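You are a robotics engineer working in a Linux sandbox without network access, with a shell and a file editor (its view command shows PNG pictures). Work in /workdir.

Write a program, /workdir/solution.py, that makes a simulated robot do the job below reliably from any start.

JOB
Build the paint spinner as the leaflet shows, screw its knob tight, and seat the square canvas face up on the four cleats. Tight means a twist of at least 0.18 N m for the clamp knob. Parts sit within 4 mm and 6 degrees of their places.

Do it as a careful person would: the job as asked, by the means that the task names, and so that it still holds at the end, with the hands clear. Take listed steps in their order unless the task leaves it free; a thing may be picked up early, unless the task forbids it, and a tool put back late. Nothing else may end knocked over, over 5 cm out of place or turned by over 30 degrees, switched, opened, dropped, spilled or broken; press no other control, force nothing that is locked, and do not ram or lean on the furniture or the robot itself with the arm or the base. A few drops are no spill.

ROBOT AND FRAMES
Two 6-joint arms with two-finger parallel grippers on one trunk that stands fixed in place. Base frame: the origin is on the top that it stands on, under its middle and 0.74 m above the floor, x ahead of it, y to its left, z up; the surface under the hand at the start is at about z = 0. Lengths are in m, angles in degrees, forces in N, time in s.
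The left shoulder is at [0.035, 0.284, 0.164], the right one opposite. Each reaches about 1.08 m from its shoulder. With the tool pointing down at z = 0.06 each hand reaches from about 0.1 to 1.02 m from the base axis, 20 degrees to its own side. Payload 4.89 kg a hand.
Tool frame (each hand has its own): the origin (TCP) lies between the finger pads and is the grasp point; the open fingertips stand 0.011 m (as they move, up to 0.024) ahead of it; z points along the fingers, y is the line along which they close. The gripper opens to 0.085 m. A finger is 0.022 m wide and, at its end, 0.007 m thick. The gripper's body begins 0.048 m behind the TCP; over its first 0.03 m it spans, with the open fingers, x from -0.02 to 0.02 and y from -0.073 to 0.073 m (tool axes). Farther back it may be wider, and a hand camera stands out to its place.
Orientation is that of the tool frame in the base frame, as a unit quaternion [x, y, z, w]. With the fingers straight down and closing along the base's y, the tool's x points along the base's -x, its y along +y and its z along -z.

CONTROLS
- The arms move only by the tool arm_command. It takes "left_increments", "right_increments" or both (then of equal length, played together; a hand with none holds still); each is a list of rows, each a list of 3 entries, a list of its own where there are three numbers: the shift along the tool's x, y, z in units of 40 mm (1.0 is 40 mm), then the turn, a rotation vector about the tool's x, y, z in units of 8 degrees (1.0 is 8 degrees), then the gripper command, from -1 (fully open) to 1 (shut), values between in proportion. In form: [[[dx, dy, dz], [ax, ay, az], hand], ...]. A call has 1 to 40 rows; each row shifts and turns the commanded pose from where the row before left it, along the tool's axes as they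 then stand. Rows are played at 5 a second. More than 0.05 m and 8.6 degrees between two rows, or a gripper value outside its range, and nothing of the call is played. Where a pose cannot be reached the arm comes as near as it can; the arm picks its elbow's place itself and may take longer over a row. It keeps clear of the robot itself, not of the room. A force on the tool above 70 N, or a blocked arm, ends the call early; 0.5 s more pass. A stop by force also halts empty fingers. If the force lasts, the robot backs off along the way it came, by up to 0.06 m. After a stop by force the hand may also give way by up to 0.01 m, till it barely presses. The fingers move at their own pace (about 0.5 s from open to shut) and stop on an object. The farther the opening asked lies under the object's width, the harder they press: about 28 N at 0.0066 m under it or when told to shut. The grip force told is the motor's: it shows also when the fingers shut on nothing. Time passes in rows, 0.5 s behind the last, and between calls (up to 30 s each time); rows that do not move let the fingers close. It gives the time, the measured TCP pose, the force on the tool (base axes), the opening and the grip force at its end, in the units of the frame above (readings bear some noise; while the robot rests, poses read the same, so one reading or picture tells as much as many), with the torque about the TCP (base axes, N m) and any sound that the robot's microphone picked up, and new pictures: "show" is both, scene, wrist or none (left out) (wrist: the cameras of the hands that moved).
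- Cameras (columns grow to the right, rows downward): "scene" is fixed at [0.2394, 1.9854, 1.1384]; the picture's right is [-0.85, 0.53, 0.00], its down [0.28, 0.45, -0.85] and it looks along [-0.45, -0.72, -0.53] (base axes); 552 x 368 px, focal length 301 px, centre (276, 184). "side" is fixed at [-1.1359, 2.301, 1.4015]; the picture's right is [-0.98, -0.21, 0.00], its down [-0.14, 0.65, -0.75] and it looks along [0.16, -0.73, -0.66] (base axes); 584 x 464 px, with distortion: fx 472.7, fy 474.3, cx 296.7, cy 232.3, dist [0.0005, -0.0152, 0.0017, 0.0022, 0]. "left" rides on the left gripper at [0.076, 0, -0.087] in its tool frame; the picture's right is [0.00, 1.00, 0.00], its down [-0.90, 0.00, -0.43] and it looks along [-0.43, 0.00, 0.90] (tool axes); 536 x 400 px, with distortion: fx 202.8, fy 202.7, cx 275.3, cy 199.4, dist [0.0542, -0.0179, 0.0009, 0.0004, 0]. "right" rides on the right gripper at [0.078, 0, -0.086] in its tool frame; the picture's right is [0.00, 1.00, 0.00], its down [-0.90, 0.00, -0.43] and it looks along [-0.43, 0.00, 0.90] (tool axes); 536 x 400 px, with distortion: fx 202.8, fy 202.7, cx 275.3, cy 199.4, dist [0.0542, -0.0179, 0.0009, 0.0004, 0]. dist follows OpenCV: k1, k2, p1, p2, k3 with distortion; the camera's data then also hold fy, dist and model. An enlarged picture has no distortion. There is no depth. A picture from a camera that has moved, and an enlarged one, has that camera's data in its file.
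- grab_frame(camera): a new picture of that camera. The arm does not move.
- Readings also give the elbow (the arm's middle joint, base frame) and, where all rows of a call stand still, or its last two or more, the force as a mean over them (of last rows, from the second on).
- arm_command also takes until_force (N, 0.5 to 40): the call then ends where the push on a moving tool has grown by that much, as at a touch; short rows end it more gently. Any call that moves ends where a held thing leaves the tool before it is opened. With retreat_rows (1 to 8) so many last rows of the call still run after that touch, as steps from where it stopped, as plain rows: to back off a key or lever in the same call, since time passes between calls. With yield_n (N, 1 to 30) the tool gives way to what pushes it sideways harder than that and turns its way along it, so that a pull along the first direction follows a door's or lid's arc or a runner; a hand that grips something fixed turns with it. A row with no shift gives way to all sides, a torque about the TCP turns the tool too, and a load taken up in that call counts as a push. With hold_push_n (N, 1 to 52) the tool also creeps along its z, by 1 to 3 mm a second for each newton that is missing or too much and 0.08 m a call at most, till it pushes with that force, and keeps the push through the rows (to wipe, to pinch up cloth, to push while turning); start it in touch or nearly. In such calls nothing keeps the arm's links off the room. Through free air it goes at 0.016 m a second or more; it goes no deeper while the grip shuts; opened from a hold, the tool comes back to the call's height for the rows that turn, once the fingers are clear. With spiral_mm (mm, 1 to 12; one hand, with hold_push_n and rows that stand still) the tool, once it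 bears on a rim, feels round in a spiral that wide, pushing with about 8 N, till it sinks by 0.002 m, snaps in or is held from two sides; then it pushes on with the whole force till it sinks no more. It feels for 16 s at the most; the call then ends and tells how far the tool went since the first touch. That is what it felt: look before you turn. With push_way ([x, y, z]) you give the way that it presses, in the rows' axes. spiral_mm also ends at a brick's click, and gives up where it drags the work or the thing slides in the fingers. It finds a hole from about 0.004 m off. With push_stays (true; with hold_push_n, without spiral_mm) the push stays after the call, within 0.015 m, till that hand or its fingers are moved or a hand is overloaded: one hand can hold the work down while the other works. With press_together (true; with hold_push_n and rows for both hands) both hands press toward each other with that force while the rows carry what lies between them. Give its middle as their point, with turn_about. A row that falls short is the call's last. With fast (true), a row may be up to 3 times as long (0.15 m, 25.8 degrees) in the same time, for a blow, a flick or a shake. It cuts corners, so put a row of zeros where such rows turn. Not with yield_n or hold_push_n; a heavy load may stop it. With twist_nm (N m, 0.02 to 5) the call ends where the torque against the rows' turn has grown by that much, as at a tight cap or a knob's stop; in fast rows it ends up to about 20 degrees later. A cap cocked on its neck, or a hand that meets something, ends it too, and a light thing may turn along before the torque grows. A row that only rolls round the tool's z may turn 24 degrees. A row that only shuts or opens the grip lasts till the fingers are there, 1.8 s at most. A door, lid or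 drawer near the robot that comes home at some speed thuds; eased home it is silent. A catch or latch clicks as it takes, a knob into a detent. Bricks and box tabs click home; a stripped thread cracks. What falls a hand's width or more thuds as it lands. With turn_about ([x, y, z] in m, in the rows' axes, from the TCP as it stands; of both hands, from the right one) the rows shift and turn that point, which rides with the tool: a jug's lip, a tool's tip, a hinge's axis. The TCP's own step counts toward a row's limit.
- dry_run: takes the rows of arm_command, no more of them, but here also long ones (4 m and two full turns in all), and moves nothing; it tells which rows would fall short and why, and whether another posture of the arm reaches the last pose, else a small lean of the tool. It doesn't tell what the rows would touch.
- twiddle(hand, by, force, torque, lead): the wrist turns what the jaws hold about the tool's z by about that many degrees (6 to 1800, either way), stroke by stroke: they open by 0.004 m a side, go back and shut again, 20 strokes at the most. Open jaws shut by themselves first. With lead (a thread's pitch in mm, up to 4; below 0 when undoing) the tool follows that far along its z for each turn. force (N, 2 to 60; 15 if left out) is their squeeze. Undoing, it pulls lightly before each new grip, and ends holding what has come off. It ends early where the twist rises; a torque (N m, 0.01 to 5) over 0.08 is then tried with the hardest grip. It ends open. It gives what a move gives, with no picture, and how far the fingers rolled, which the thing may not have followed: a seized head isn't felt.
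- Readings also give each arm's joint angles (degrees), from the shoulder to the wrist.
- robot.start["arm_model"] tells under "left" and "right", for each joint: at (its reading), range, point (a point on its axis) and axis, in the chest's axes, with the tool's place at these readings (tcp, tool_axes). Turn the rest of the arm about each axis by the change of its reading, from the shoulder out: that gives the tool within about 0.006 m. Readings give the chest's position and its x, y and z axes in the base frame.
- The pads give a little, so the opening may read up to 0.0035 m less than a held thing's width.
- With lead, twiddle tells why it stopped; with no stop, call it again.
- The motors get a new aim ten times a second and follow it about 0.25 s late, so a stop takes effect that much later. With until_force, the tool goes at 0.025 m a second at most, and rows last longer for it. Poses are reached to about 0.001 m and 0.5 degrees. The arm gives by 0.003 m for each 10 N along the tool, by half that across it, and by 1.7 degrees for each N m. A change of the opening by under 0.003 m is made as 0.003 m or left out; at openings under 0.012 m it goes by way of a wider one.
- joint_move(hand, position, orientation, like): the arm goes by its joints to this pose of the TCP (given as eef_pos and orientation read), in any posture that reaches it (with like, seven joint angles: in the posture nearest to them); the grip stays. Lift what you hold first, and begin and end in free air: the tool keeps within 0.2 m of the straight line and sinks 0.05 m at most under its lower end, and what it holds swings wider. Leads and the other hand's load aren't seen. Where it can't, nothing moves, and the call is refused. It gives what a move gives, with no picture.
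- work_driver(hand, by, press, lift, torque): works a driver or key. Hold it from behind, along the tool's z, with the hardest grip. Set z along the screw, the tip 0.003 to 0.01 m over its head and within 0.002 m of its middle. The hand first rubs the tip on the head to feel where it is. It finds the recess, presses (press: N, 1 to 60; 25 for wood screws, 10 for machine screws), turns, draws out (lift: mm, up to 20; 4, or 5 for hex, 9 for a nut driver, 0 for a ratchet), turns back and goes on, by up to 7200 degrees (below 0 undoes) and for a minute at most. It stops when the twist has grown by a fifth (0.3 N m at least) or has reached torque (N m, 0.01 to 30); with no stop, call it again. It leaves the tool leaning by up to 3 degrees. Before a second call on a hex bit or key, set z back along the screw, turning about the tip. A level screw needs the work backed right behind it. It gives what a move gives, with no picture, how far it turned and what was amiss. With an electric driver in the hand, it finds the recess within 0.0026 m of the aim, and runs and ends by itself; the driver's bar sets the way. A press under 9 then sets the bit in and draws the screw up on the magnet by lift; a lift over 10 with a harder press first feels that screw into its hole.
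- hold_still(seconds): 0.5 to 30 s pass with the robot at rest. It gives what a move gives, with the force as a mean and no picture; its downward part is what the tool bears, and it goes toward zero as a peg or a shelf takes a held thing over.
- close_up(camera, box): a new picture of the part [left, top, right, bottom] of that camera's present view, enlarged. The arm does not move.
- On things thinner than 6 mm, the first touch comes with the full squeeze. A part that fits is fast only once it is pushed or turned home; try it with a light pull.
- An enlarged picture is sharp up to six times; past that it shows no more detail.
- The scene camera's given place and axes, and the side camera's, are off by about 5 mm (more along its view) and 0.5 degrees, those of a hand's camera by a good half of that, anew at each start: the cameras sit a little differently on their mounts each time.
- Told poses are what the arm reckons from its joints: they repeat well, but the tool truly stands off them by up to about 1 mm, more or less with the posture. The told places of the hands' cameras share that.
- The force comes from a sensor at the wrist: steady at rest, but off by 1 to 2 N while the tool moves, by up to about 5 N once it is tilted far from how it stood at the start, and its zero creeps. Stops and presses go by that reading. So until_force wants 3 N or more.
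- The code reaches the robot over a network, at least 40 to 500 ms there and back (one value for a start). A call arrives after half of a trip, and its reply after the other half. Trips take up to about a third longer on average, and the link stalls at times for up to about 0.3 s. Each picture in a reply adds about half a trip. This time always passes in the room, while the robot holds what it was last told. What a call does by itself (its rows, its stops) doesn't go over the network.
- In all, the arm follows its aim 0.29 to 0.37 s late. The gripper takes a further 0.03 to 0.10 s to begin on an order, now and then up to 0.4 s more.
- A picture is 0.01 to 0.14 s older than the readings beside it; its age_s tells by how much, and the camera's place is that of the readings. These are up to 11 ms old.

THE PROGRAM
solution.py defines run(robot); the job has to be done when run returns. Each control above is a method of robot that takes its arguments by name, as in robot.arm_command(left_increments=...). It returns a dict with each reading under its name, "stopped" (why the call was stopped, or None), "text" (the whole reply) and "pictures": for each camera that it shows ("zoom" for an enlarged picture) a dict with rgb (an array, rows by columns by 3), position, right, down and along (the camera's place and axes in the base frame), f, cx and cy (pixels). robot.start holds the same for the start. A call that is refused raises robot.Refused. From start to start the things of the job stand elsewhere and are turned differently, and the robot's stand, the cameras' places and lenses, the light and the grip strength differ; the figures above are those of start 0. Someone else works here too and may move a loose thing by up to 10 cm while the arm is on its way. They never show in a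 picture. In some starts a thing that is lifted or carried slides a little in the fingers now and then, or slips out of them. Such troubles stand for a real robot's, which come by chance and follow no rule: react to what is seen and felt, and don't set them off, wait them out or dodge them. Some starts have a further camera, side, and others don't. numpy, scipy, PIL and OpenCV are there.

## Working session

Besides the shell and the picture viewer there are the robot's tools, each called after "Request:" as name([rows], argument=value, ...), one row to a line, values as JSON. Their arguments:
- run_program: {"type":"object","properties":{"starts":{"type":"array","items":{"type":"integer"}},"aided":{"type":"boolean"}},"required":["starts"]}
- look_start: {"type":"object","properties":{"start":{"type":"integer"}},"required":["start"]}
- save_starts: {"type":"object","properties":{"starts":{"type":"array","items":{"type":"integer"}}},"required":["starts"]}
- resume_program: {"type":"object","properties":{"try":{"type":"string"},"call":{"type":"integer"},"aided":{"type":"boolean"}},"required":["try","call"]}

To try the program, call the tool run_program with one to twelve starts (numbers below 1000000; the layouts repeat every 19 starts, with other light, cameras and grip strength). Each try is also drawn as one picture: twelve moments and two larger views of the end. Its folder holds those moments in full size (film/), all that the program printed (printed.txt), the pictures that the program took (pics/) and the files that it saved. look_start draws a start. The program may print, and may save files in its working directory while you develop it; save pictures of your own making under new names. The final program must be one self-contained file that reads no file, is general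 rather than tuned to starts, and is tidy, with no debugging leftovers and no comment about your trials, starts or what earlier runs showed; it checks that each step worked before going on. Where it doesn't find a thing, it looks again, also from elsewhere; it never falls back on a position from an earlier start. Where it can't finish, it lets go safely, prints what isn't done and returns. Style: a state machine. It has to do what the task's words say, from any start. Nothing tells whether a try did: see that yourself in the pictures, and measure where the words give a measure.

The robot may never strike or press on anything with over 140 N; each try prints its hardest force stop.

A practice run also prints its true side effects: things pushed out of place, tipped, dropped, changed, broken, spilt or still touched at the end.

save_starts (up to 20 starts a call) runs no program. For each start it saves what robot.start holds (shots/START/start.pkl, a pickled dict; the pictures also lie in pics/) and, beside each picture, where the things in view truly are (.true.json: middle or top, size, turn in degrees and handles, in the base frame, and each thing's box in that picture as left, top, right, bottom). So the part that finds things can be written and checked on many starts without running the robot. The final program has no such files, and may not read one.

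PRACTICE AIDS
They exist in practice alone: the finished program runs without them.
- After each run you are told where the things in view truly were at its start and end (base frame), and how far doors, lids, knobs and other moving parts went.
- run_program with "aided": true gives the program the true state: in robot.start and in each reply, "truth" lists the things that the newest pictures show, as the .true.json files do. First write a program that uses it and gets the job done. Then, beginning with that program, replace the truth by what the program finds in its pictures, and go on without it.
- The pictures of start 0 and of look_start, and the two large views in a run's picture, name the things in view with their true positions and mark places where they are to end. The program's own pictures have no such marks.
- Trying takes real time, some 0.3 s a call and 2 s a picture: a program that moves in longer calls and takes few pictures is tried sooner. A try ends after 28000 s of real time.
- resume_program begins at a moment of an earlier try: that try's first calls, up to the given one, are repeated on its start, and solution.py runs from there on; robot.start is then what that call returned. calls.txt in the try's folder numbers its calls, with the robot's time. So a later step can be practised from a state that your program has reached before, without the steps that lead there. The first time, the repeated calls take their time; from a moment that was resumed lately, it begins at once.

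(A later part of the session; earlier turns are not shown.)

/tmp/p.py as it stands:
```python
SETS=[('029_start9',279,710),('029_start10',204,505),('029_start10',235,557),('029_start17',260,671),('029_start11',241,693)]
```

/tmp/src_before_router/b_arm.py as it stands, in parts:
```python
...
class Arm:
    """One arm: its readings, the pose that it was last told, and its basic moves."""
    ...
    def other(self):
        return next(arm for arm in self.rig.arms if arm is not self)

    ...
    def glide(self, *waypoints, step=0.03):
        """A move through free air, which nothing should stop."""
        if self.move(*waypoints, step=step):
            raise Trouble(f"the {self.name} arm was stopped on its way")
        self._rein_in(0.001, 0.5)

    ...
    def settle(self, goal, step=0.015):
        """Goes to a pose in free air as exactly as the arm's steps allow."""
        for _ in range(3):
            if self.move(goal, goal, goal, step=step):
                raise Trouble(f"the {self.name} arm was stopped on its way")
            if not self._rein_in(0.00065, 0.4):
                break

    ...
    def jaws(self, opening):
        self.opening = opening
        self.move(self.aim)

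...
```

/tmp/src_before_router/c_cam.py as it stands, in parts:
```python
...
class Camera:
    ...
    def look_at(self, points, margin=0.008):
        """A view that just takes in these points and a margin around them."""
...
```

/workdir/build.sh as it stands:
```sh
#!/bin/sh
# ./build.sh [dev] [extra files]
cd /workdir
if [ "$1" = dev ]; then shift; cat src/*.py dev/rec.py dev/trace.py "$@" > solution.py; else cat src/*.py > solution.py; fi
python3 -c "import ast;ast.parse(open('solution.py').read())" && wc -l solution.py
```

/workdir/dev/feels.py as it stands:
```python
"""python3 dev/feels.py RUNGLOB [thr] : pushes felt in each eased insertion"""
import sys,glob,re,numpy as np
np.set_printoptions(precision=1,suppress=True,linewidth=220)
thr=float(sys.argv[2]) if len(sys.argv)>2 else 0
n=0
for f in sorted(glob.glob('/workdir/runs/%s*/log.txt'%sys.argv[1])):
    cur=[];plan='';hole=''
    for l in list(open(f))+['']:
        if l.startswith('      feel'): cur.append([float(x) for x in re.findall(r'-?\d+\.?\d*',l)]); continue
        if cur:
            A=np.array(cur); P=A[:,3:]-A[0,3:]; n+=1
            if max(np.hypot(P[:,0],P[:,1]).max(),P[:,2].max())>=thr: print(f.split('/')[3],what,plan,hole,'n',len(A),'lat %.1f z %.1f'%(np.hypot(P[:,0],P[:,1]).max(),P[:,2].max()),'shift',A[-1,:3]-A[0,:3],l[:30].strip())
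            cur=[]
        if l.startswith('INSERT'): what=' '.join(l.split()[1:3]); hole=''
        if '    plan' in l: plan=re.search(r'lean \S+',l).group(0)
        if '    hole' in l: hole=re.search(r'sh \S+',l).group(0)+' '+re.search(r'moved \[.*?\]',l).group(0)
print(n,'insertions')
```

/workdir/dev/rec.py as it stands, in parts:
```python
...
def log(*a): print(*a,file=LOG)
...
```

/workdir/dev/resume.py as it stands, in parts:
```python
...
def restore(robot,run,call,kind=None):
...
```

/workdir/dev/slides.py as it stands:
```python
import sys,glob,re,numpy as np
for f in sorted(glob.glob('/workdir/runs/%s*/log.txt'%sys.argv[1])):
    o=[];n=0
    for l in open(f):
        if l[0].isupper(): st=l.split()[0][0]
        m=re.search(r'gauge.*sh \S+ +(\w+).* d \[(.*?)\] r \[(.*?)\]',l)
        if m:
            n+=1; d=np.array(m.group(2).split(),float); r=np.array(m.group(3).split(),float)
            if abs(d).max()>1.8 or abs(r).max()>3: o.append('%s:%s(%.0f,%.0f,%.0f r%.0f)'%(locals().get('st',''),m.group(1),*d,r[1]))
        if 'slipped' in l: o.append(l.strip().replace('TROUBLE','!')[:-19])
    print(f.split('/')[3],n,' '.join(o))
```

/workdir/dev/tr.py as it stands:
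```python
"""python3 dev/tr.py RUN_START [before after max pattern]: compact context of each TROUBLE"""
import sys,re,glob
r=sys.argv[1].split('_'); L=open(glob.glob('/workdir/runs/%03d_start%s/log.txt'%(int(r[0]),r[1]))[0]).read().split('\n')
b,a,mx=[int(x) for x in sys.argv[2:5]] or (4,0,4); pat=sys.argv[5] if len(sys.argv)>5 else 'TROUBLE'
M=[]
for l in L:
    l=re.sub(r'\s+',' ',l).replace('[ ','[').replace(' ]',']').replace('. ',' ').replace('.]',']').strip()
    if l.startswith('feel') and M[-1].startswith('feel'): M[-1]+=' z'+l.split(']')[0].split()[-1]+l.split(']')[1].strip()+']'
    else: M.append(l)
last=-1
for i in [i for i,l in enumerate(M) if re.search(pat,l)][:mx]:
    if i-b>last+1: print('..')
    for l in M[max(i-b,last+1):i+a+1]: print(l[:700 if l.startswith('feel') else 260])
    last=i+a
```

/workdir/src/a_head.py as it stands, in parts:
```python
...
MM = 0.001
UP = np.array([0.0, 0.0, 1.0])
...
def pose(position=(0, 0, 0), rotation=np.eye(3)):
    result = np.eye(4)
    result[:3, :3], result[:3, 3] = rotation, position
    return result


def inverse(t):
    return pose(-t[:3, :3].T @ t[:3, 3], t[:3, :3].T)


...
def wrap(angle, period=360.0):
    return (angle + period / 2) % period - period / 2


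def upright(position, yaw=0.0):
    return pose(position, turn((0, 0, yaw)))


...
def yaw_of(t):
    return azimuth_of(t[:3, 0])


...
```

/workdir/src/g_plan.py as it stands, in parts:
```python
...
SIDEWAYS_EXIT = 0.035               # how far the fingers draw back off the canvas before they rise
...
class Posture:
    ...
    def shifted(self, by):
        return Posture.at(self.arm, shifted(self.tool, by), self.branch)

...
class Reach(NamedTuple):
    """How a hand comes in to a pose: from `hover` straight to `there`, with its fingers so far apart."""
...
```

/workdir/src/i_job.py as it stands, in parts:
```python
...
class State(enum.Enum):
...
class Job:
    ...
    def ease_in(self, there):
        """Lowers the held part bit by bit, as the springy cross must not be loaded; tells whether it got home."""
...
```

Request:
run_program(starts=[1,3,4,5,6,8], aided=true)

```text
start 1: the program ran to its end; ended at 1125 s after 479 calls; force stops 0; side effects: none; picture: runs/036_start1/film.png
truly, at the start (base frame, m): spinner foot middle [0.379, -0.049, 0.037], turned 92.0 degrees; thrust bearing middle [0.308, -0.15, 0.014], turned 74.0 degrees; spinner hub middle [0.207, -0.002, 0.039], turned -85.0 degrees; lower arm middle [0.344, 0.205, 0.015], turned 91.0 degrees; upper arm middle [0.429, 0.235, 0.015], turned -105.0 degrees; brass washer middle [0.245, -0.215, 0.019], turned -90.0 degrees; canvas cleat middle [0.401, -0.191, 0.033], turned 167.0 degrees; canvas cleat middle [0.318, -0.419, 0.033], turned -146.0 degrees; canvas cleat middle [0.457, -0.387, 0.033], turned 89.0 degrees; canvas cleat middle [0.403, -0.261, 0.033], turned 82.0 degrees; square canvas middle [0.44, -0.285, 0.085], turned -90.0 degrees; clamp knob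 middle [0.098, -0.03, 0.008], turned -107.0 degrees; spinner leaflet middle [0.633, -0.065, 0.133], turned -90.0 degrees; spinner board middle [0.355, -0.035, 0.017], turned -90.0 degrees
truly, at the end (base frame, m): spinner foot middle [0.38, -0.048, 0.037], turned 92.0 degrees; thrust bearing middle [0.38, -0.048, 0.038], turned 67.0 degrees; spinner hub middle [0.381, -0.049, 0.073], turned 148.0 degrees; lower arm middle [0.38, -0.049, 0.081], turned -31.0 degrees; upper arm middle [0.38, -0.049, 0.081], turned -121.0 degrees; brass washer middle [0.38, -0.049, 0.089], turned -33.0 degrees; canvas cleat middle [0.439, -0.084, 0.1], turned -120.0 degrees; canvas cleat middle [0.321, -0.012, 0.1], turned -47.0 degrees; canvas cleat middle [0.345, -0.108, 0.1], turned 52.0 degrees; square canvas middle [0.38, -0.048, 0.122], turned 105.0 degrees; clamp knob middle [0.381, -0.049, 0.099], turned 132.0 degrees
GRASP: the lower arm slipped out of the fingers
CARRY: the cleat slipped out of the fingers
GRASP: the canvas slipped out of the fingers
The spinner is built, its knob is tight and the canvas is seated.

start 3: the program ran to its end; ended at 942 s after 408 calls; force stops 0; side effects: none; picture: runs/036_start3/film.png
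truly, at the start (base frame, m): spinner foot middle [0.358, 0.081, 0.037], turned 131.0 degrees; spinner hub middle [0.172, 0.28, 0.039], turned 143.0 degrees; lower arm middle [0.275, 0.314, 0.015], turned -85.0 degrees; upper arm middle [0.419, 0.318, 0.015], turned 93.0 degrees; canvas cleat middle [0.41, -0.118, 0.033], turned -117.0 degrees; canvas cleat middle [0.434, -0.222, 0.033], turned 54.0 degrees; square canvas middle [0.39, -0.235, 0.085], turned -90.0 degrees; spinner leaflet middle [0.585, -0.007, 0.133], turned -91.0 degrees; mailer leaflet middle [0.574, 0.535, 0.133], turned -90.0 degrees; spinner board middle [0.305, 0.015, 0.017], turned -90.0 degrees
truly, at the end (base frame, m): spinner foot middle [0.358, 0.081, 0.037], turned 131.0 degrees; lower arm middle [0.358, 0.081, 0.081], turned -37.0 degrees; upper arm middle [0.358, 0.081, 0.081], turned -126.0 degrees; canvas cleat middle [0.398, 0.137, 0.1], turned 88.0 degrees; canvas cleat middle [0.302, 0.123, 0.1], turned 97.0 degrees; square canvas middle [0.357, 0.081, 0.122], turned -172.0 degrees
GRASP: the upper arm slipped out of the fingers
INSERT: the cleat did not go onto its seat
The spinner is built, its knob is tight and the canvas is seated.

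start 4: the program ran to its end; ended at 864 s after 380 calls; force stops 0; side effects: none; picture: runs/036_start4/film.png
truly, at the start (base frame, m): spinner foot middle [0.32, 0.065, 0.037], turned -90.0 degrees; thrust bearing middle [0.238, 0.192, 0.014], turned -71.0 degrees; spinner hub middle [0.204, 0.37, 0.039], turned -35.0 degrees; lower arm middle [0.346, 0.432, 0.015], turned 75.0 degrees; upper arm middle [0.445, 0.376, 0.015], turned -86.0 degrees; brass washer middle [0.245, -0.115, 0.019], turned -90.0 degrees; canvas cleat middle [0.461, 0.167, 0.033], turned -105.0 degrees; canvas cleat middle [0.402, -0.254, 0.033], turned 4.0 degrees; canvas cleat middle [0.494, -0.184, 0.033], turned -19.0 degrees; canvas cleat middle [0.375, -0.308, 0.033], turned 175.0 degrees; square canvas middle [0.44, -0.185, 0.085], turned -90.0 degrees; clamp knob middle [0.206, 0.042, 0.017], turned -63.0 degrees; mailer leaflet middle [0.624, 0.585, 0.133], turned -90.0 degrees; spinner leaflet middle [0.63, 0.065, 0.133], turned -90.0 degrees; spinner board middle [0.355, 0.065, 0.017], turned -90.0 degrees
truly, at the end (base frame, m): spinner foot middle [0.32, 0.065, 0.037], turned -90.0 degrees; spinner hub middle [0.32, 0.065, 0.073], turned 145.0 degrees; lower arm middle [0.32, 0.065, 0.081], turned -35.0 degrees; upper arm middle [0.319, 0.065, 0.081], turned 56.0 degrees; canvas cleat middle [0.281, 0.008, 0.1], turned -19.0 degrees; canvas cleat middle [0.359, 0.122, 0.1], turned -19.0 degrees; canvas cleat middle [0.178, -0.156, 0.012], turned -12.0 degrees; canvas cleat middle [0.377, 0.025, 0.1], turned 176.0 degrees; square canvas middle [0.321, 0.066, 0.122], turned -170.0 degrees; spinner board middle [0.355, 0.065, 0.017], turned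 -90.0 degrees; spinner leaflet middle [0.63, 0.065, 0.133], turned -90.0 degrees
APPROACH: the bearing is not where it was
The spinner is built, its knob is tight and the canvas is seated.

start 5: the program ran to its end; ended at 922 s after 364 calls; force stops 0; side effects: none; picture: runs/036_start5/film.png
truly, at the start (base frame, m): spinner foot middle [0.271, -0.031, 0.037], turned 163.0 degrees; spinner hub middle [0.073, 0.1, 0.03], turned 37.0 degrees; lower arm middle [0.295, 0.28, 0.015], turned -90.0 degrees; upper arm middle [0.355, 0.28, 0.015], turned -90.0 degrees; canvas cleat middle [0.403, 0.008, 0.033], turned 45.0 degrees; canvas cleat middle [0.465, -0.274, 0.033], turned -21.0 degrees; canvas cleat middle [0.312, -0.302, 0.021], turned 45.0 degrees; square canvas middle [0.39, -0.235, 0.085], turned -90.0 degrees; clamp knob middle [0.084, -0.063, 0.008], turned 151.0 degrees; spinner leaflet middle [0.58, 0.015, 0.133], turned -90.0 degrees; mailer leaflet middle [0.573, 0.535, 0.133], turned -90.0 degrees
truly, at the end (base frame, m): spinner foot middle [0.271, -0.031, 0.037], turned 163.0 degrees; spinner hub middle [0.271, -0.031, 0.073], turned 168.0 degrees; lower arm middle [0.271, -0.031, 0.081], turned 168.0 degrees; upper arm middle [0.27, -0.031, 0.081], turned -101.0 degrees; canvas cleat middle [0.284, 0.037, 0.1], turned 122.0 degrees; canvas cleat middle [0.338, -0.046, 0.1], turned 29.0 degrees; square canvas middle [0.27, -0.032, 0.122], turned -147.0 degrees; clamp knob middle [0.271, -0.031, 0.099], turned -48.0 degrees
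The spinner is built, its knob is tight and the canvas is seated.

start 6: the program ran to its end; ended at 967 s after 434 calls; force stops 0; side effects: none; picture: runs/036_start6/film.png
truly, at the start (base frame, m): spinner foot middle [0.425, 0.055, 0.037], turned -18.0 degrees; thrust bearing middle [0.253, 0.179, 0.014], turned -2.0 degrees; spinner hub middle [0.194, 0.356, 0.039], turned -55.0 degrees; lower arm middle [0.335, 0.329, 0.015], turned -90.0 degrees; upper arm middle [0.41, 0.39, 0.015], turned -89.0 degrees; canvas cleat middle [0.384, -0.148, 0.033], turned 106.0 degrees; canvas cleat middle [0.388, -0.195, 0.033], turned 80.0 degrees; canvas cleat middle [0.408, -0.318, 0.033], turned 14.0 degrees; canvas cleat middle [0.336, -0.238, 0.033], turned -156.0 degrees; square canvas middle [0.43, -0.186, 0.085], turned -90.0 degrees; clamp knob middle [0.269, -0.332, 0.017], turned -99.0 degrees; spinner leaflet middle [0.635, 0.043, 0.133], turned -89.0 degrees; mailer leaflet middle [0.624, 0.585, 0.133], turned -90.0 degrees; spinner board middle [0.345, 0.064, 0.017], turned -90.0 degrees
truly, at the end (base frame, m): spinner foot middle [0.425, 0.055, 0.037], turned -18.0 degrees; thrust bearing middle [0.425, 0.055, 0.038], turned 170.0 degrees; spinner hub middle [0.425, 0.055, 0.073], turned -44.0 degrees; lower arm middle [0.425, 0.055, 0.081], turned -133.0 degrees; upper arm middle [0.425, 0.055, 0.081], turned -44.0 degrees; canvas cleat middle [0.474, 0.007, 0.1], turned -58.0 degrees; square canvas middle [0.425, 0.055, 0.122], turned 92.0 degrees; clamp knob middle [0.425, 0.055, 0.099], turned 27.0 degrees
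APPROACH: the bearing is not where it was
CARRY: the hub slipped out of the fingers
GRASP: the cleat slipped out of the fingers
The spinner is built, its knob is tight and the canvas is seated.

start 8: the program ran to its end; ended at 867 s after 380 calls; force stops 0; side effects: none; picture: runs/036_start8/film.png
truly, at the start (base frame, m): spinner foot middle [0.329, 0.129, 0.037], turned 126.0 degrees; spinner hub middle [0.193, 0.395, 0.039], turned 105.0 degrees; lower arm middle [0.321, 0.394, 0.015], turned -88.0 degrees; upper arm middle [0.405, 0.417, 0.015], turned -73.0 degrees; canvas cleat middle [0.476, 0.164, 0.033], turned 105.0 degrees; canvas cleat middle [0.375, -0.27, 0.033], turned -16.0 degrees; canvas cleat middle [0.415, -0.319, 0.033], turned 149.0 degrees; canvas cleat middle [0.361, -0.325, 0.033], turned 116.0 degrees; square canvas middle [0.44, -0.185, 0.085], turned -90.0 degrees; mailer leaflet middle [0.624, 0.585, 0.133], turned -90.0 degrees; spinner leaflet middle [0.63, 0.065, 0.133], turned -90.0 degrees; spinner board middle [0.355, 0.065, 0.017], turned -90.0 degrees
truly, at the end (base frame, m): spinner foot middle [0.329, 0.129, 0.037], turned 126.0 degrees; thrust bearing middle [0.33, 0.129, 0.038], turned 99.0 degrees; spinner hub middle [0.329, 0.129, 0.073], turned 56.0 degrees; lower arm middle [0.329, 0.129, 0.081], turned -33.0 degrees; upper arm middle [0.329, 0.129, 0.081], turned 56.0 degrees; canvas cleat middle [0.29, 0.072, 0.1], turned -28.0 degrees; square canvas middle [0.328, 0.129, 0.122], turned -168.0 degrees
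CARRY: the hub does not lie in the fingers as it should
CARRY: the hub does not lie in the fingers as it should
CARRY: the hub does not lie in the fingers as it should
The spinner is built, its knob is tight and the canvas is seated.
```

```bash
cd /workdir; python3 dev/tr.py 36_4 14 0 1 FINISH; python3 dev/feels.py 036 1.0; python3 dev/tr.py 36_8 5 0 2;  python3 dev/tr.py 36_3 5 5 1 "TROUBLE insert"; python3 dev/slides.py 036
```

```text
..
PLAN canvas #350 t790 cpu43
plan left cost 0.3+8.0 lean 0/90 w 17 [47 32 75 107 91 -42] [52 61 50 21 112 -90]
APPROACH canvas #350 t790 cpu43
inspect v102 sh 0.96 True canvas [439.7 -184.4 84.4] t90 y-90 | err [-0.3 0.6 -0.6] t90 y-90.0
GRASP canvas #353 t797 cpu43
#357 arm_com left {'until_force': 5} [0.4401, -0.1843, 0.1642] F [-0.7, 0.3, -0.3] w 0.0338
#359 arm_com left {'until_force': 12} [0.4405, -0.184, 0.2142] F [-0.6, 0.3, -1.7] w 0.0167
CARRY canvas #359 t809 cpu43
INSERT canvas #361 t826 cpu44
locate v103 sh 0.58 hub [320.7 65.4 72.7] t0 y151 | err [0.7 0.4 -0.3] t0 y150.0
gauge v104 sh 0.65 canvas [321.9 64.8 164.7] t0 y-165 | err [1.9 -0.2 -0.3] t0 y-165.0 d [1 -0 -1] r [-0.1 -0.1 -0.5] w 16.7
feel [341.7 -11.1 135.4] [-2.91 0.66 -3.71] z134.1[-3.11 0.68 -3.63] z133.1[-3.02 0.62 -3.56] z131.9[-3.09 0.78 -3.45] z131.9[-3.12 0.76 -3.37] z130.2[-2.97 0.59 -3.48] z128.9[-3.17 0.49 -3.27] z127.6[-3.03 0.52 -3.25] z127.6[-2.96 0.58 -3.21] z126.4[-3.18 0.56 -2.89] z125.1[-3.33 0.52 -3] z123.9[-3.35 0.13 -2.84]
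CHECK canvas #378 t853 cpu45
is_seated v105 sh 0.75 True canvas [322.4 66.1 122.8] t0 y-170 | err [1.4 0.1 0.8] t0 y-170.0
FINISH #379 t853 cpu45
036_start3 cleat #264 lean 9/9 sh 0.82 moved [ 0.  -0.4] n 8 lat 1.5 z 1.4 shift [-0.5 -0.2 -6.9] TROUBLE insert the cleat did n
036_start3 cleat #281 lean 9/9 sh 0.82 moved [-0.1 -0.6] n 13 lat 0.8 z 1.2 shift [  0.   -0.2 -13. ] CHECK cleat #300 t719 cpu37
036_start3 cleat #312 lean 19/20 sh 0.10 moved [0. 0.] n 14 lat 1.1 z 0.1 shift [  0.3  -0.1 -12.5] CHECK cleat #332 t778 cpu41
036_start3 canvas #385 lean 15/90  n 12 lat 1.0 z 0.0 shift [  0.1  -0.3 -10.8] CHECK canvas #404 t918 cpu46
036_start4 cleat #258 lean 19/19 sh 0.78 moved [-0.2  0.3] n 13 lat 1.1 z 0.2 shift [  0.2   0.  -11.6] CHECK cleat #277 t670 cpu36
036_start8 cleat #289 lean 0/0 sh 0.77 moved [-0.3  0.1] n 13 lat 0.5 z 1.0 shift [  0.7   0.3 -11.7] CHECK cleat #310 t729 cpu32
31 insertions
..
GRASP hub #71 t137 cpu19
#74 arm_com right {'until_force': 5} [0.199, 0.3926, 0.0487] F [-0.1, 1.0, 1.0] w 0.0768
#76 arm_com right {'until_force': 12} [0.199, 0.3922, 0.1153] F [0.1, 0.4, -0.6] w 0.0568
CARRY hub #76 t149 cpu19
gauge v27 sh 0.28 EXC hub [192.5 395 104.8] t0 y15 | err [-1.5 0 17.8] t0 y103.0 d [0 0 0] r [0 0 0] w 56.8
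TROUBLE carry the hub does not lie in the fingers as it should
RECOVER hub #77 t149 cpu19
#78 hold_st right {'seconds': 1.0} [0.1991, 0.3922, 0.1156] F [0.1, 0.4, -0.2] w 0.0568
CARRY hub #79 t152 cpu19
gauge v28 sh 0.29 EXC hub [192.6 395 105.1] t0 y15 | err [-1.4 0 18.1] t0 y103.0 d [0 0 0] r [0 0 0] w 56.8
TROUBLE carry the hub does not lie in the fingers as it should
..
INSERT cleat #264 t665 cpu36
locate v79 sh 0.67 hub [357.6 80.7 72.8] t0 y145 | err [-0.4 -1.3 -0.2] t0 y144.0
gauge v80 sh 0.83 cleat [318.1 26 133.7] t0 y9 | err [1.1 -1 -1.3] t0 y126.0 d [-0.5 -0.8 -0.1] r [0.2 0 -0] w 26.7
hole v81 sh 0.82 [317.9 23.9 78] moved [0 -0.4] out [-0.58 -0.82]
feel [315.7 26.7 140.9] [-0.31 -0.27 -0.07] z139.8[-0.06 0.28 0.47] z138.8[0.03 -0.31 -0.23] z137.6[0.68 0 -0.46] z136.6[0.41 -0.45 -0.61] z135.4[0.39 0.14 -0.56] z134.5[-0.32 -0.52 0.15] z134[-0.61 -1.72 1.3]
TROUBLE insert the cleat did not go onto its seat
RECOVER cleat #278 t686 cpu36
#279 hold_st right {'seconds': 1.0} [0.3655, -0.4139, 0.5229] F [-0.5, -0.6, 0.3] w 0.0372
CARRY cleat #279 t688 cpu36
gauge v82 sh 0.84 cleat [318.4 24.3 133.4] t0 y9 | err [0.4 -0.7 -1.6] t1 y126.0 d [-0.2 0.8 0.6] r [0 0.1 -0] w 26.7
INSERT cleat #281 t689 cpu36
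036_start1 22 C:bearing(1,-0,4 r-0) ! grasp the lower arm slipped I:cleat(1,0,3 r-1) ! carry the cleat slipped ! grasp the canvas slipped I:canvas(7,-1,-1 r6)
036_start3 23 ! grasp the upper arm slipped I:upper(-1,0,2 r2)
036_start4 21 
036_start5 21 I:hub(-0,0,-3 r2) I:canvas(-3,-0,3 r-1)
036_start6 22 I:bearing(-1,1,2 r-0) ! carry the hub slipped ! grasp the cleat slipped I:cleat(0,0,2 r0) I:canvas(-3,1,10 r-0)
036_start8 24 I:bearing(2,0,3 r1) I:cleat(-1,0,4 r-0)
```

```bash
cd /workdir && export OMP_NUM_THREADS=1 OPENBLAS_NUM_THREADS=1; cat dev/cl.py | head -20; python3 dev/cl.py 36_4 96 106; python3 dev/tr.py 36_4 0 7 1 AUDIT; python3 dev/tr.py 36_8 3 0 1 "GRASP hub"; python3 dev/show.py 36_4:103,105 36_8:26,27 2x600
```

```text
"""python3 dev/cl.py RUN_START v0 v1 [name]: truth of cleats per view (changes only)"""
import sys; sys.path.insert(0,'/workdir/dev')
from show import *
R=load_views(rundir(sys.argv[1])); name=sys.argv[4] if len(sys.argv)>4 else 'cleat'; last=None
for r in R[int(sys.argv[2]):int(sys.argv[3])]:
    o=['%d,%d,%d t%d'%(*np.array(t['centre'])*1e3,t['tilt']) for t in r['truth'] or [] if name in t['name']]
    if o!=last: print(r['i'],'#%d'%r['call'],r['tag'],o)
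    last=o
96 #344 is_seated ['286,4,100 t0', '354,126,100 t0', '260,100,100 t0', '381,31,100 t0']
105 #379 is_seated ['281,8,100 t0', '359,122,100 t0', '178,-156,12 t80', '377,25,100 t0']
..
AUDIT canvas #344 t788 cpu42
locate v97 sh 0.65 hub [320.1 65.4 72.7] t0 y150 | err [0.1 0.4 -0.3] t0 y150.0
is_seated v98 sh 0.81 True cleat [260.5 99.9 99] t0 y150 | err [0.5 -0.1 -1] t0 y-108.0
is_seated v99 sh 0.80 True cleat [380.5 31 100.6] t1 y-30 | err [-0.5 -0 0.6] t0 y152.0
is_seated v100 sh 0.81 True cleat [285.6 4.6 100.6] t1 y-120 | err [-0.4 0.6 0.6] t0 y-16.0
is_seated v101 sh 0.80 True cleat [354.3 125.5 98.6] t0 y60 | err [0.3 -0.5 -1.4] t0 y-28.0
PLAN canvas #350 t790 cpu43
plan left cost 0.3+8.0 lean 0/90 w 17 [47 32 75 107 91 -42] [52 61 50 21 112 -90]
..
plan right cost 3.7+1.8 lean 30/29 w 58 [62 51 64 115 60 -92] [60 24 115 161 111 43]
APPROACH hub #67 t126 cpu19
inspect v26 sh 0.74 True hub [192.6 395.4 38.6] t0 y15 | err [-0.4 0.4 -0.4] t0 y105.0
GRASP hub #71 t137 cpu19
```

View /tmp/m.png

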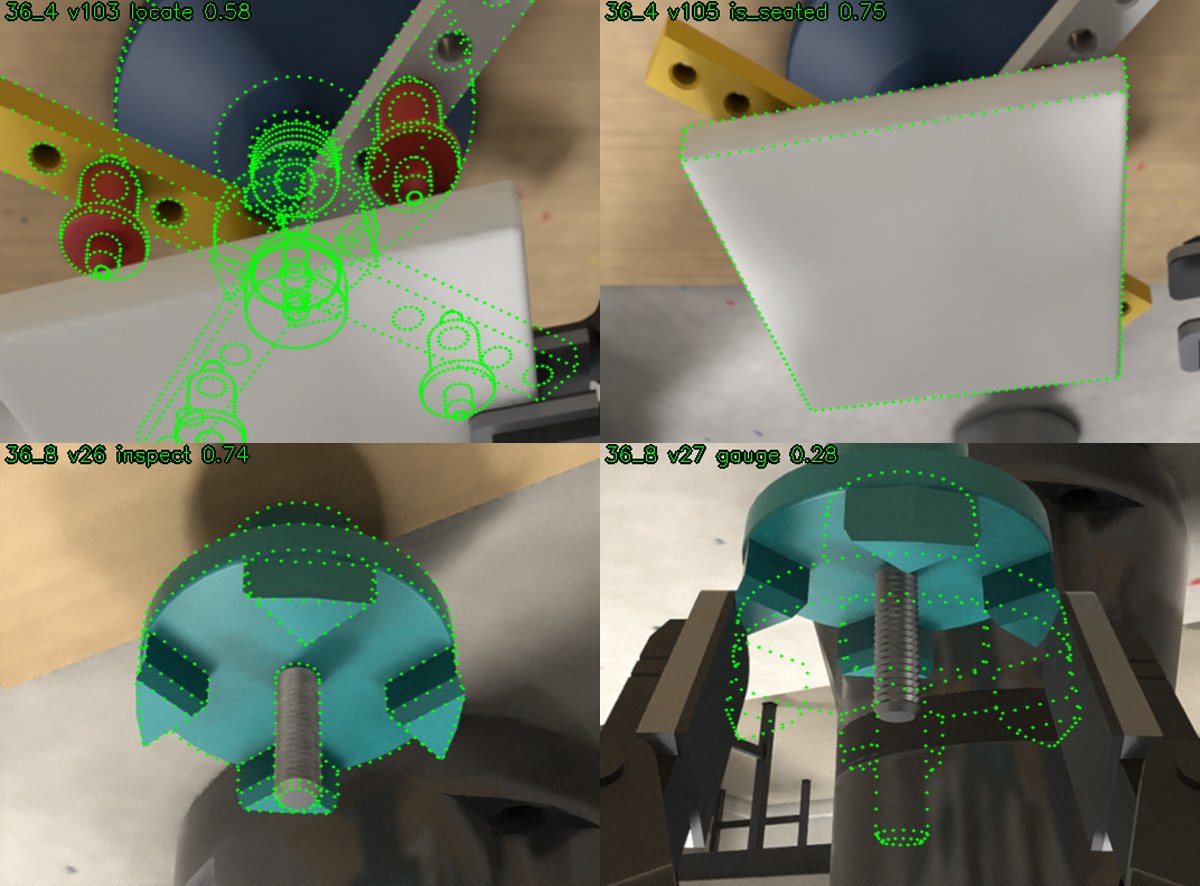

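```bash
cd /workdir && sed -n 361,381p runs/036_start4/calls.txt | cut -c1-100 | tr '\n' ';'; cat > dev/x_can.py <<'EOF'
def run(robot):
    job=restore(robot,RUN,CALL); job.start=lambda: State.INSERT; arm=job.arm
    job.put=Reach(0,None,None,arm.width+0.01)
    _mv=Arm.move
    def mv(self,*a,**k):
        r=_mv(self,*a,**k)
        if self is arm:
            TAG[0]='w'; arm.other.camera.look_at(job.part.corners,0.03)
            log('   T v%d'%(NV[0]-1),['%d,%d,%d t%d y%d'%(*np.array(t['centre'])*1e3,t['tilt'],t['yaw']) for t in TRUTH['last'] if 'canvas' in t['name'] or 'lower' in t['name']])
        return r
    Arm.move=mv; job.finish=lambda: State.END
    job.run()
EOF
echo "RUN,CALL='036_start4',361" > /tmp/p.py; ./build.sh dev dev/resume.py /tmp/p.py dev/x_can.py
```

```text
361 825.8 s arm_command;362 825.9 s close_up;363 826.3 s close_up;364 828.0 s arm_command;365 829.7 s arm_command;366 831.6 s arm_command;367 833.4 s arm_command;368 835.1 s arm_command;369 836.9 s arm_command;370 838.7 s arm_command;371 840.4 s arm_command;372 842.2 s arm_command;373 844.0 s arm_command;374 845.8 s arm_command;375 847.5 s arm_command;376 849.3 s arm_command;377 850.5 s arm_command;378 852.6 s arm_command;379 852.8 s close_up;380 863.8 s arm_command;2229 solution.py
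```

Request:
resume_program(try="036_start4", call=361, aided=true)

```text
start 4: the program ran to its end; ended at 859 s after 36 calls; force stops 0; side effects: none; picture: runs/037_start4/film.png
truly, at the start (base frame, m): spinner foot middle [0.32, 0.065, 0.037], turned -90.0 degrees; thrust bearing middle [0.238, 0.192, 0.014], turned -71.0 degrees; spinner hub middle [0.204, 0.37, 0.039], turned -35.0 degrees; lower arm middle [0.346, 0.432, 0.015], turned 75.0 degrees; upper arm middle [0.445, 0.376, 0.015], turned -86.0 degrees; brass washer middle [0.245, -0.115, 0.019], turned -90.0 degrees; canvas cleat middle [0.461, 0.167, 0.033], turned -105.0 degrees; canvas cleat middle [0.402, -0.254, 0.033], turned 4.0 degrees; canvas cleat middle [0.494, -0.184, 0.033], turned -19.0 degrees; canvas cleat middle [0.375, -0.308, 0.033], turned 175.0 degrees; square canvas middle [0.44, -0.185, 0.085], turned -90.0 degrees; clamp knob middle [0.206, 0.042, 0.017], turned -63.0 degrees; mailer leaflet middle [0.624, 0.585, 0.133], turned -90.0 degrees; spinner leaflet middle [0.63, 0.065, 0.133], turned -90.0 degrees; spinner board middle [0.355, 0.065, 0.017], turned -90.0 degrees
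truly, at the end (base frame, m): spinner foot middle [0.32, 0.065, 0.037], turned -90.0 degrees; spinner hub middle [0.32, 0.065, 0.073], turned 149.0 degrees; lower arm middle [0.32, 0.065, 0.081], turned -30.0 degrees; upper arm middle [0.32, 0.065, 0.081], turned 60.0 degrees; canvas cleat middle [0.286, 0.005, 0.1], turned -17.0 degrees; canvas cleat middle [0.354, 0.125, 0.1], turned -28.0 degrees; canvas cleat middle [0.38, 0.03, 0.1], turned 151.0 degrees; square canvas middle [0.32, 0.065, 0.122], turned -165.0 degrees; spinner board middle [0.355, 0.065, 0.017], turned -90.0 degrees; spinner leaflet middle [0.63, 0.065, 0.133], turned -90.0 degrees
```

```bash
cd /workdir && cut -c1-220 runs/037_start4/log.txt
```

```text
  #1 hold_st right {'seconds': 0.5} [0.4803, 0.0656, 0.3653] F [1.1, -1.3, -0.6] w 0.0372  
INSERT canvas #362 t827 cpu1
    locate v0 sh 0.58  hub [321.1  65.5  72.7] t0 y151 | err [ 1.1  0.5 -0.3] t0 y150.0 
    gauge v1 sh 0.66  canvas [322.1  64.8 164.5] t0 y-165 | err [ 2.1 -0.2 -0.5] t0 y-165.0 d [ 1.4  0.1 -1.1] r [-0.1 -0.  -0.5] w 16.7
   T v2 ['320,65,81 t0 y-30', '286,4,100 t0 y-16', '354,126,100 t0 y-28', '260,100,100 t0 y-108', '381,31,100 t0 y152', '320,65,136 t0 y-165']
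   T v3 ['320,65,81 t0 y-30', '286,4,100 t0 y-16', '354,126,100 t0 y-28', '260,100,100 t0 y-108', '381,31,100 t0 y152', '319,65,136 t0 y-164']
   T v4 ['320,65,81 t0 y-30', '286,4,100 t0 y-16', '354,126,100 t0 y-28', '260,100,100 t0 y-108', '381,31,100 t0 y152', '319,65,135 t0 y-165']
      feel [340.7 -11.3 135.4] [-3.45  0.23 -3.43]
   T v5 ['320,65,81 t0 y-30', '286,4,100 t0 y-16', '354,126,100 t0 y-28', '260,100,100 t0 y-108', '381,31,100 t0 y152', '319,65,134 t0 y-165']
      feel [340.8 -11.3 134. ] [-3.37  0.25 -3.42]
   T v6 ['320,65,81 t0 y-30', '286,4,100 t0 y-16', '354,126,100 t0 y-28', '260,100,100 t0 y-108', '381,31,100 t0 y152', '319,65,134 t0 y-165']
      feel [340.9 -11.4 133.5] [-3.4   0.21 -3.34]
   T v7 ['320,65,81 t0 y-30', '286,4,100 t0 y-16', '354,126,100 t0 y-28', '260,100,100 t0 y-108', '381,31,100 t0 y152', '319,65,133 t0 y-165']
      feel [341.1 -11.4 132.5] [-3.32  0.2  -3.46]
   T v8 ['320,65,81 t0 y-30', '286,4,100 t0 y-16', '354,126,100 t0 y-28', '260,100,100 t0 y-108', '381,31,100 t0 y152', '319,65,131 t0 y-165']
      feel [340.9 -11.4 131.2] [-3.4   0.06 -3.52]
   T v9 ['320,65,81 t0 y-30', '286,4,100 t0 y-16', '354,126,100 t0 y-28', '260,100,100 t0 y-108', '381,31,100 t0 y152', '319,65,130 t0 y-165']
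      feel [341.  -11.5 130.1] [-3.57  0.26 -3.43]
   T v10 ['320,65,81 t0 y-30', '286,4,100 t0 y-16', '354,126,100 t0 y-28', '260,100,100 t0 y-108', '380,30,100 t0 y152', '319,65,130 t0 y-165']
      feel [341.  -11.5 129.8] [-3.58  0.27 -3.36]
   T v11 ['320,65,81 t0 y-30', '286,4,100 t0 y-16', '354,126,100 t0 y-28', '260,100,100 t0 y-108', '380,30,100 t0 y152', '319,65,129 t0 y-165']
      feel [341.  -11.6 128.4] [-3.13  0.22 -3.04]
   T v12 ['320,65,81 t0 y-30', '286,4,100 t0 y-16', '354,126,100 t0 y-28', '260,100,100 t0 y-108', '380,30,100 t0 y152', '319,65,127 t0 y-165']
      feel [340.8 -11.5 127.2] [-3.49  0.28 -3.26]
   T v13 ['320,65,81 t0 y-30', '286,4,100 t0 y-16', '354,126,100 t0 y-28', '260,100,100 t0 y-108', '380,30,100 t0 y152', '319,65,126 t0 y-165']
      feel [340.8 -11.6 126.1] [-3.57  0.16 -3.24]
   T v14 ['320,65,81 t0 y-30', '286,4,100 t0 y-16', '354,126,100 t0 y-28', '260,100,100 t0 y-108', '380,30,100 t0 y152', '319,65,126 t0 y-165']
      feel [340.8 -11.6 126.1] [-3.56  0.15 -3.2 ]
   T v15 ['320,65,81 t0 y-30', '286,4,100 t0 y-16', '354,126,100 t0 y-28', '260,100,100 t0 y-108', '380,30,100 t0 y152', '319,65,125 t0 y-164']
      feel [341.1 -11.5 124.8] [-3.2  -0.01 -3.21]
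   T v16 ['320,65,81 t0 y-30', '286,5,100 t0 y-17', '354,125,100 t0 y-28', '261,100,100 t0 y-110', '380,30,100 t0 y151', '320,65,122 t0 y-165']
   T v17 ['320,65,81 t0 y-30', '286,5,100 t0 y-17', '354,125,100 t0 y-28', '261,100,100 t0 y-110', '380,30,100 t0 y151', '320,65,122 t0 y-165']
CHECK canvas #396 t858 cpu2
    is_seated v18 sh 0.74 True canvas [321.9  65.3 122.7] t0 y-165 | err [1.9 0.3 0.7] t0 y-165.0 
```

```bash
cd /workdir && cat > dev/x_can2.py <<'EOF'
def run(robot):
    job=restore(robot,RUN,CALL); arm=job.arm; arm.aim=arm.tool; there=arm.aim; arm.load=None; rng=np.random.default_rng(1)
    def T(tag):
        TAG[0]='w'; arm.other.camera.look_at(job.part.corners,0.03)
        log(tag,'v%d'%(NV[0]-1),' | '.join('%d,%d,%d t%d y%d'%(*np.array(t['centre'])*1e3,t['tilt'],t['yaw']) for t in TRUTH['last'] if 'canvas' in t['name'] or 'lower' in t['name']))
        return all(t['centre'][2]>0.09 for t in TRUTH['last'] if 'canvas' in t['name'])
    T('held')
    for n in range(16):
        arm.jaws(0.0267)
        if not T('open'): break
        out=arm.aim@pose(-SIDEWAYS_EXIT*UP); arm.glide(out,out,shifted(out,0.04*UP),step=0.015)
        if not T('out '): break
        arm.glide(out); arm.settle(shifted(there,-0.0015*UP),step=0.005); arm.jaws(0)
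        arm.settle(shifted(there,np.r_[rng.uniform(-1,1,2),rng.uniform(-1,2)]*MM),step=0.001)
        if not T('held'): break
EOF
./build.sh dev dev/resume.py /tmp/p.py dev/x_can2.py
```

```text
2232 solution.py
```

Request:
resume_program(try="036_start4", call=375, aided=true)

```text
start 4: the program ran to its end; ended at 1043 s after 163 calls; force stops 0; side effects: sp canvas is still touched; picture: runs/038_start4/film.png
truly, at the start (base frame, m): spinner foot middle [0.32, 0.065, 0.037], turned -90.0 degrees; thrust bearing middle [0.238, 0.192, 0.014], turned -71.0 degrees; spinner hub middle [0.204, 0.37, 0.039], turned -35.0 degrees; lower arm middle [0.346, 0.432, 0.015], turned 75.0 degrees; upper arm middle [0.445, 0.376, 0.015], turned -86.0 degrees; brass washer middle [0.245, -0.115, 0.019], turned -90.0 degrees; canvas cleat middle [0.461, 0.167, 0.033], turned -105.0 degrees; canvas cleat middle [0.402, -0.254, 0.033], turned 4.0 degrees; canvas cleat middle [0.494, -0.184, 0.033], turned -19.0 degrees; canvas cleat middle [0.375, -0.308, 0.033], turned 175.0 degrees; square canvas middle [0.44, -0.185, 0.085], turned -90.0 degrees; clamp knob middle [0.206, 0.042, 0.017], turned -63.0 degrees; mailer leaflet middle [0.624, 0.585, 0.133], turned -90.0 degrees; spinner leaflet middle [0.63, 0.065, 0.133], turned -90.0 degrees; spinner board middle [0.355, 0.065, 0.017], turned -90.0 degrees
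truly, at the end (base frame, m): spinner foot middle [0.32, 0.065, 0.037], turned -90.0 degrees; thrust bearing middle [0.32, 0.065, 0.038], turned -75.0 degrees; spinner hub middle [0.32, 0.065, 0.073], turned 149.0 degrees; lower arm middle [0.32, 0.064, 0.081], turned -30.0 degrees; upper arm middle [0.32, 0.064, 0.081], turned 60.0 degrees; brass washer middle [0.32, 0.064, 0.089], turned -151.0 degrees; canvas cleat middle [0.285, 0.004, 0.1], turned -50.0 degrees; canvas cleat middle [0.354, 0.124, 0.1], turned -30.0 degrees; canvas cleat middle [0.261, 0.099, 0.1], turned -101.0 degrees; canvas cleat middle [0.38, 0.029, 0.1], turned 148.0 degrees; square canvas middle [0.321, 0.063, 0.126], turned -165.0 degrees; clamp knob middle [0.32, 0.065, 0.099], turned 136.0 degrees; spinner board middle [0.355, 0.065, 0.017], turned -90.0 degrees; spinner leaflet middle [0.63, 0.065, 0.133], turned -90.0 degrees
```

```bash
cd /workdir && cut -c1-160 runs/038_start4/log.txt | head -14; wc -l runs/038_start4/log.txt; tail -4 runs/038_start4/log.txt
```

```text
  #1 hold_st right {'seconds': 0.5} [0.4804, 0.0656, 0.3651] F [1.3, -1.3, -0.4] w 0.0372  
held v0 320,65,81 t0 y-30 | 286,4,100 t0 y-16 | 354,126,100 t0 y-28 | 260,100,100 t0 y-108 | 381,31,100 t0 y152 | 320,65,125 t0 y-165
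open v1 320,65,81 t0 y-30 | 286,4,100 t0 y-16 | 354,126,100 t0 y-28 | 260,100,100 t0 y-108 | 381,30,100 t0 y152 | 320,65,122 t0 y-164
out  v2 320,65,81 t0 y-30 | 286,4,100 t0 y-16 | 354,126,100 t0 y-28 | 260,100,100 t0 y-108 | 381,30,100 t0 y152 | 320,65,122 t0 y-164
held v3 320,65,81 t0 y-30 | 286,5,100 t0 y-16 | 354,126,100 t0 y-28 | 260,100,100 t0 y-108 | 381,31,100 t1 y151 | 319,66,124 t0 y-164
open v4 320,65,81 t0 y-30 | 286,5,100 t0 y-16 | 354,125,100 t0 y-28 | 260,100,100 t0 y-108 | 380,31,100 t0 y151 | 319,66,122 t0 y-165
out  v5 320,65,81 t0 y-30 | 286,5,100 t0 y-16 | 354,125,100 t0 y-28 | 260,100,100 t0 y-108 | 380,31,100 t0 y151 | 319,66,122 t0 y-165
held v6 320,65,81 t0 y-30 | 286,5,100 t0 y-16 | 354,125,100 t0 y-28 | 260,100,100 t0 y-108 | 380,31,100 t0 y151 | 320,66,125 t0 y-165
open v7 320,65,81 t0 y-29 | 287,4,100 t0 y-13 | 352,126,100 t0 y-30 | 260,99,100 t0 y-106 | 381,31,100 t0 y152 | 320,65,122 t0 y-163
out  v8 320,65,81 t0 y-29 | 287,4,100 t0 y-13 | 352,126,100 t0 y-30 | 260,99,100 t0 y-106 | 381,31,100 t0 y152 | 320,65,122 t0 y-163
held v9 320,65,81 t0 y-29 | 287,4,100 t0 y-13 | 352,126,100 t0 y-30 | 260,99,100 t0 y-106 | 381,32,100 t0 y152 | 320,65,125 t0 y-163
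open v10 320,65,81 t0 y-29 | 287,4,100 t0 y-13 | 353,126,100 t0 y-30 | 260,98,100 t0 y-105 | 381,31,100 t0 y151 | 320,65,122 t0 y-163
out  v11 320,65,81 t0 y-29 | 287,4,100 t0 y-13 | 353,126,100 t0 y-30 | 260,98,100 t0 y-105 | 381,31,100 t0 y151 | 320,65,122 t0 y-163
held v12 320,65,81 t0 y-29 | 287,4,100 t0 y-13 | 353,126,100 t0 y-30 | 260,98,100 t0 y-105 | 381,32,100 t0 y151 | 319,65,126 t0 y-163
50 runs/038_start4/log.txt
held v45 320,64,81 t0 y-30 | 286,4,100 t0 y-47 | 354,124,100 t0 y-31 | 261,100,100 t0 y-106 | 380,29,100 t0 y148 | 322,64,127 t0 y-166
open v46 320,64,81 t0 y-30 | 285,4,100 t0 y-50 | 354,124,100 t0 y-30 | 260,99,100 t0 y-101 | 380,29,100 t0 y148 | 320,64,122 t0 y-165
out  v47 320,64,81 t0 y-30 | 285,4,100 t0 y-50 | 354,124,100 t0 y-30 | 261,99,100 t0 y-101 | 380,29,100 t0 y148 | 321,63,122 t0 y-165
held v48 320,64,81 t0 y-30 | 285,4,100 t0 y-50 | 354,124,100 t0 y-30 | 261,99,100 t0 y-101 | 380,29,100 t0 y148 | 321,63,126 t0 y-165
```

```bash
cd /workdir && cat > dev/x_can3.py <<'EOF'
def run(robot):
    job=restore(robot,RUN,CALL); arm=job.arm; arm.aim=arm.tool; there=arm.aim; arm.load=None; rng=np.random.default_rng(2)
    def T():
        TAG[0]='w'; arm.other.camera.look_at(job.part.corners,0.03); D={t['name']:t for t in TRUTH['last']}
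        ok=all(t['centre'][2]>0.09 for t in TRUTH['last'] if 'canvas' in t['name'])
        c,l=D['square canvas'],D['lower arm']
        return ok,upright(c['centre'],c['yaw']),upright(np.r_[l['centre'][:2],0.122],c['yaw']+wrap(l['yaw']+45-c['yaw'],90)),max(t['tilt'] for t in TRUTH['last'] if 'canvas' in t['name'])
    for n in range(36):
        arm.settle(shifted(arm.aim,0.012*UP),step=0.002); ok,C,L,_=T()
        e=np.r_[rng.uniform(-1,1,2)*(1.5+n/20),rng.uniform(0.5,3.5)]; a=rng.uniform(-1,1)
        there=L@upright(e*MM,a)@inverse(C)@arm.tool
        arm.settle(shifted(there,0.011*UP)); home=job.ease_in(there); ok1,C,L,t1=T()
        if home: arm.jaws(0.0267)
        ok,C2,L2,t2=T(); log('T',n,e.round(1),round(a,1),home,ok1,t1,ok,t2,'z',C2[2,3],'spin',round(wrap(yaw_of(L2)-yaw_of(L),90)))
        if not ok: break
        if home: arm.settle(shifted(arm.aim,-(e[2]-1)*MM*UP),step=0.005); arm.jaws(0)
EOF
./build.sh dev dev/resume.py /tmp/p.py dev/x_can3.py
```

```text
2233 solution.py
```

Request:
resume_program(try="036_start4", call=375, aided=true)

```text
start 4: the program ran to its end; ended at 1864 s after 694 calls; force stops 0; side effects: sp canvas is still touched; picture: runs/039_start4/film.png
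truly, at the start (base frame, m): spinner foot middle [0.32, 0.065, 0.037], turned -90.0 degrees; thrust bearing middle [0.238, 0.192, 0.014], turned -71.0 degrees; spinner hub middle [0.204, 0.37, 0.039], turned -35.0 degrees; lower arm middle [0.346, 0.432, 0.015], turned 75.0 degrees; upper arm middle [0.445, 0.376, 0.015], turned -86.0 degrees; brass washer middle [0.245, -0.115, 0.019], turned -90.0 degrees; canvas cleat middle [0.461, 0.167, 0.033], turned -105.0 degrees; canvas cleat middle [0.402, -0.254, 0.033], turned 4.0 degrees; canvas cleat middle [0.494, -0.184, 0.033], turned -19.0 degrees; canvas cleat middle [0.375, -0.308, 0.033], turned 175.0 degrees; square canvas middle [0.44, -0.185, 0.085], turned -90.0 degrees; clamp knob middle [0.206, 0.042, 0.017], turned -63.0 degrees; mailer leaflet middle [0.624, 0.585, 0.133], turned -90.0 degrees; spinner leaflet middle [0.63, 0.065, 0.133], turned -90.0 degrees; spinner board middle [0.355, 0.065, 0.017], turned -90.0 degrees
truly, at the end (base frame, m): spinner foot middle [0.32, 0.065, 0.037], turned -90.0 degrees; thrust bearing middle [0.32, 0.065, 0.038], turned -75.0 degrees; spinner hub middle [0.32, 0.065, 0.073], turned 150.0 degrees; lower arm middle [0.32, 0.064, 0.081], turned -30.0 degrees; upper arm middle [0.32, 0.064, 0.081], turned 61.0 degrees; brass washer middle [0.32, 0.064, 0.089], turned -151.0 degrees; canvas cleat middle [0.286, 0.005, 0.101], turned 0.0 degrees; canvas cleat middle [0.353, 0.124, 0.1], turned -13.0 degrees; canvas cleat middle [0.261, 0.099, 0.1], turned -110.0 degrees; canvas cleat middle [0.379, 0.031, 0.101], turned -178.0 degrees; square canvas middle [0.321, 0.069, 0.127], turned -165.0 degrees; clamp knob middle [0.32, 0.065, 0.099], turned 137.0 degrees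; spinner board middle [0.355, 0.065, 0.017], turned -90.0 degrees; spinner leaflet middle [0.63, 0.065, 0.133], turned -90.0 degrees
```

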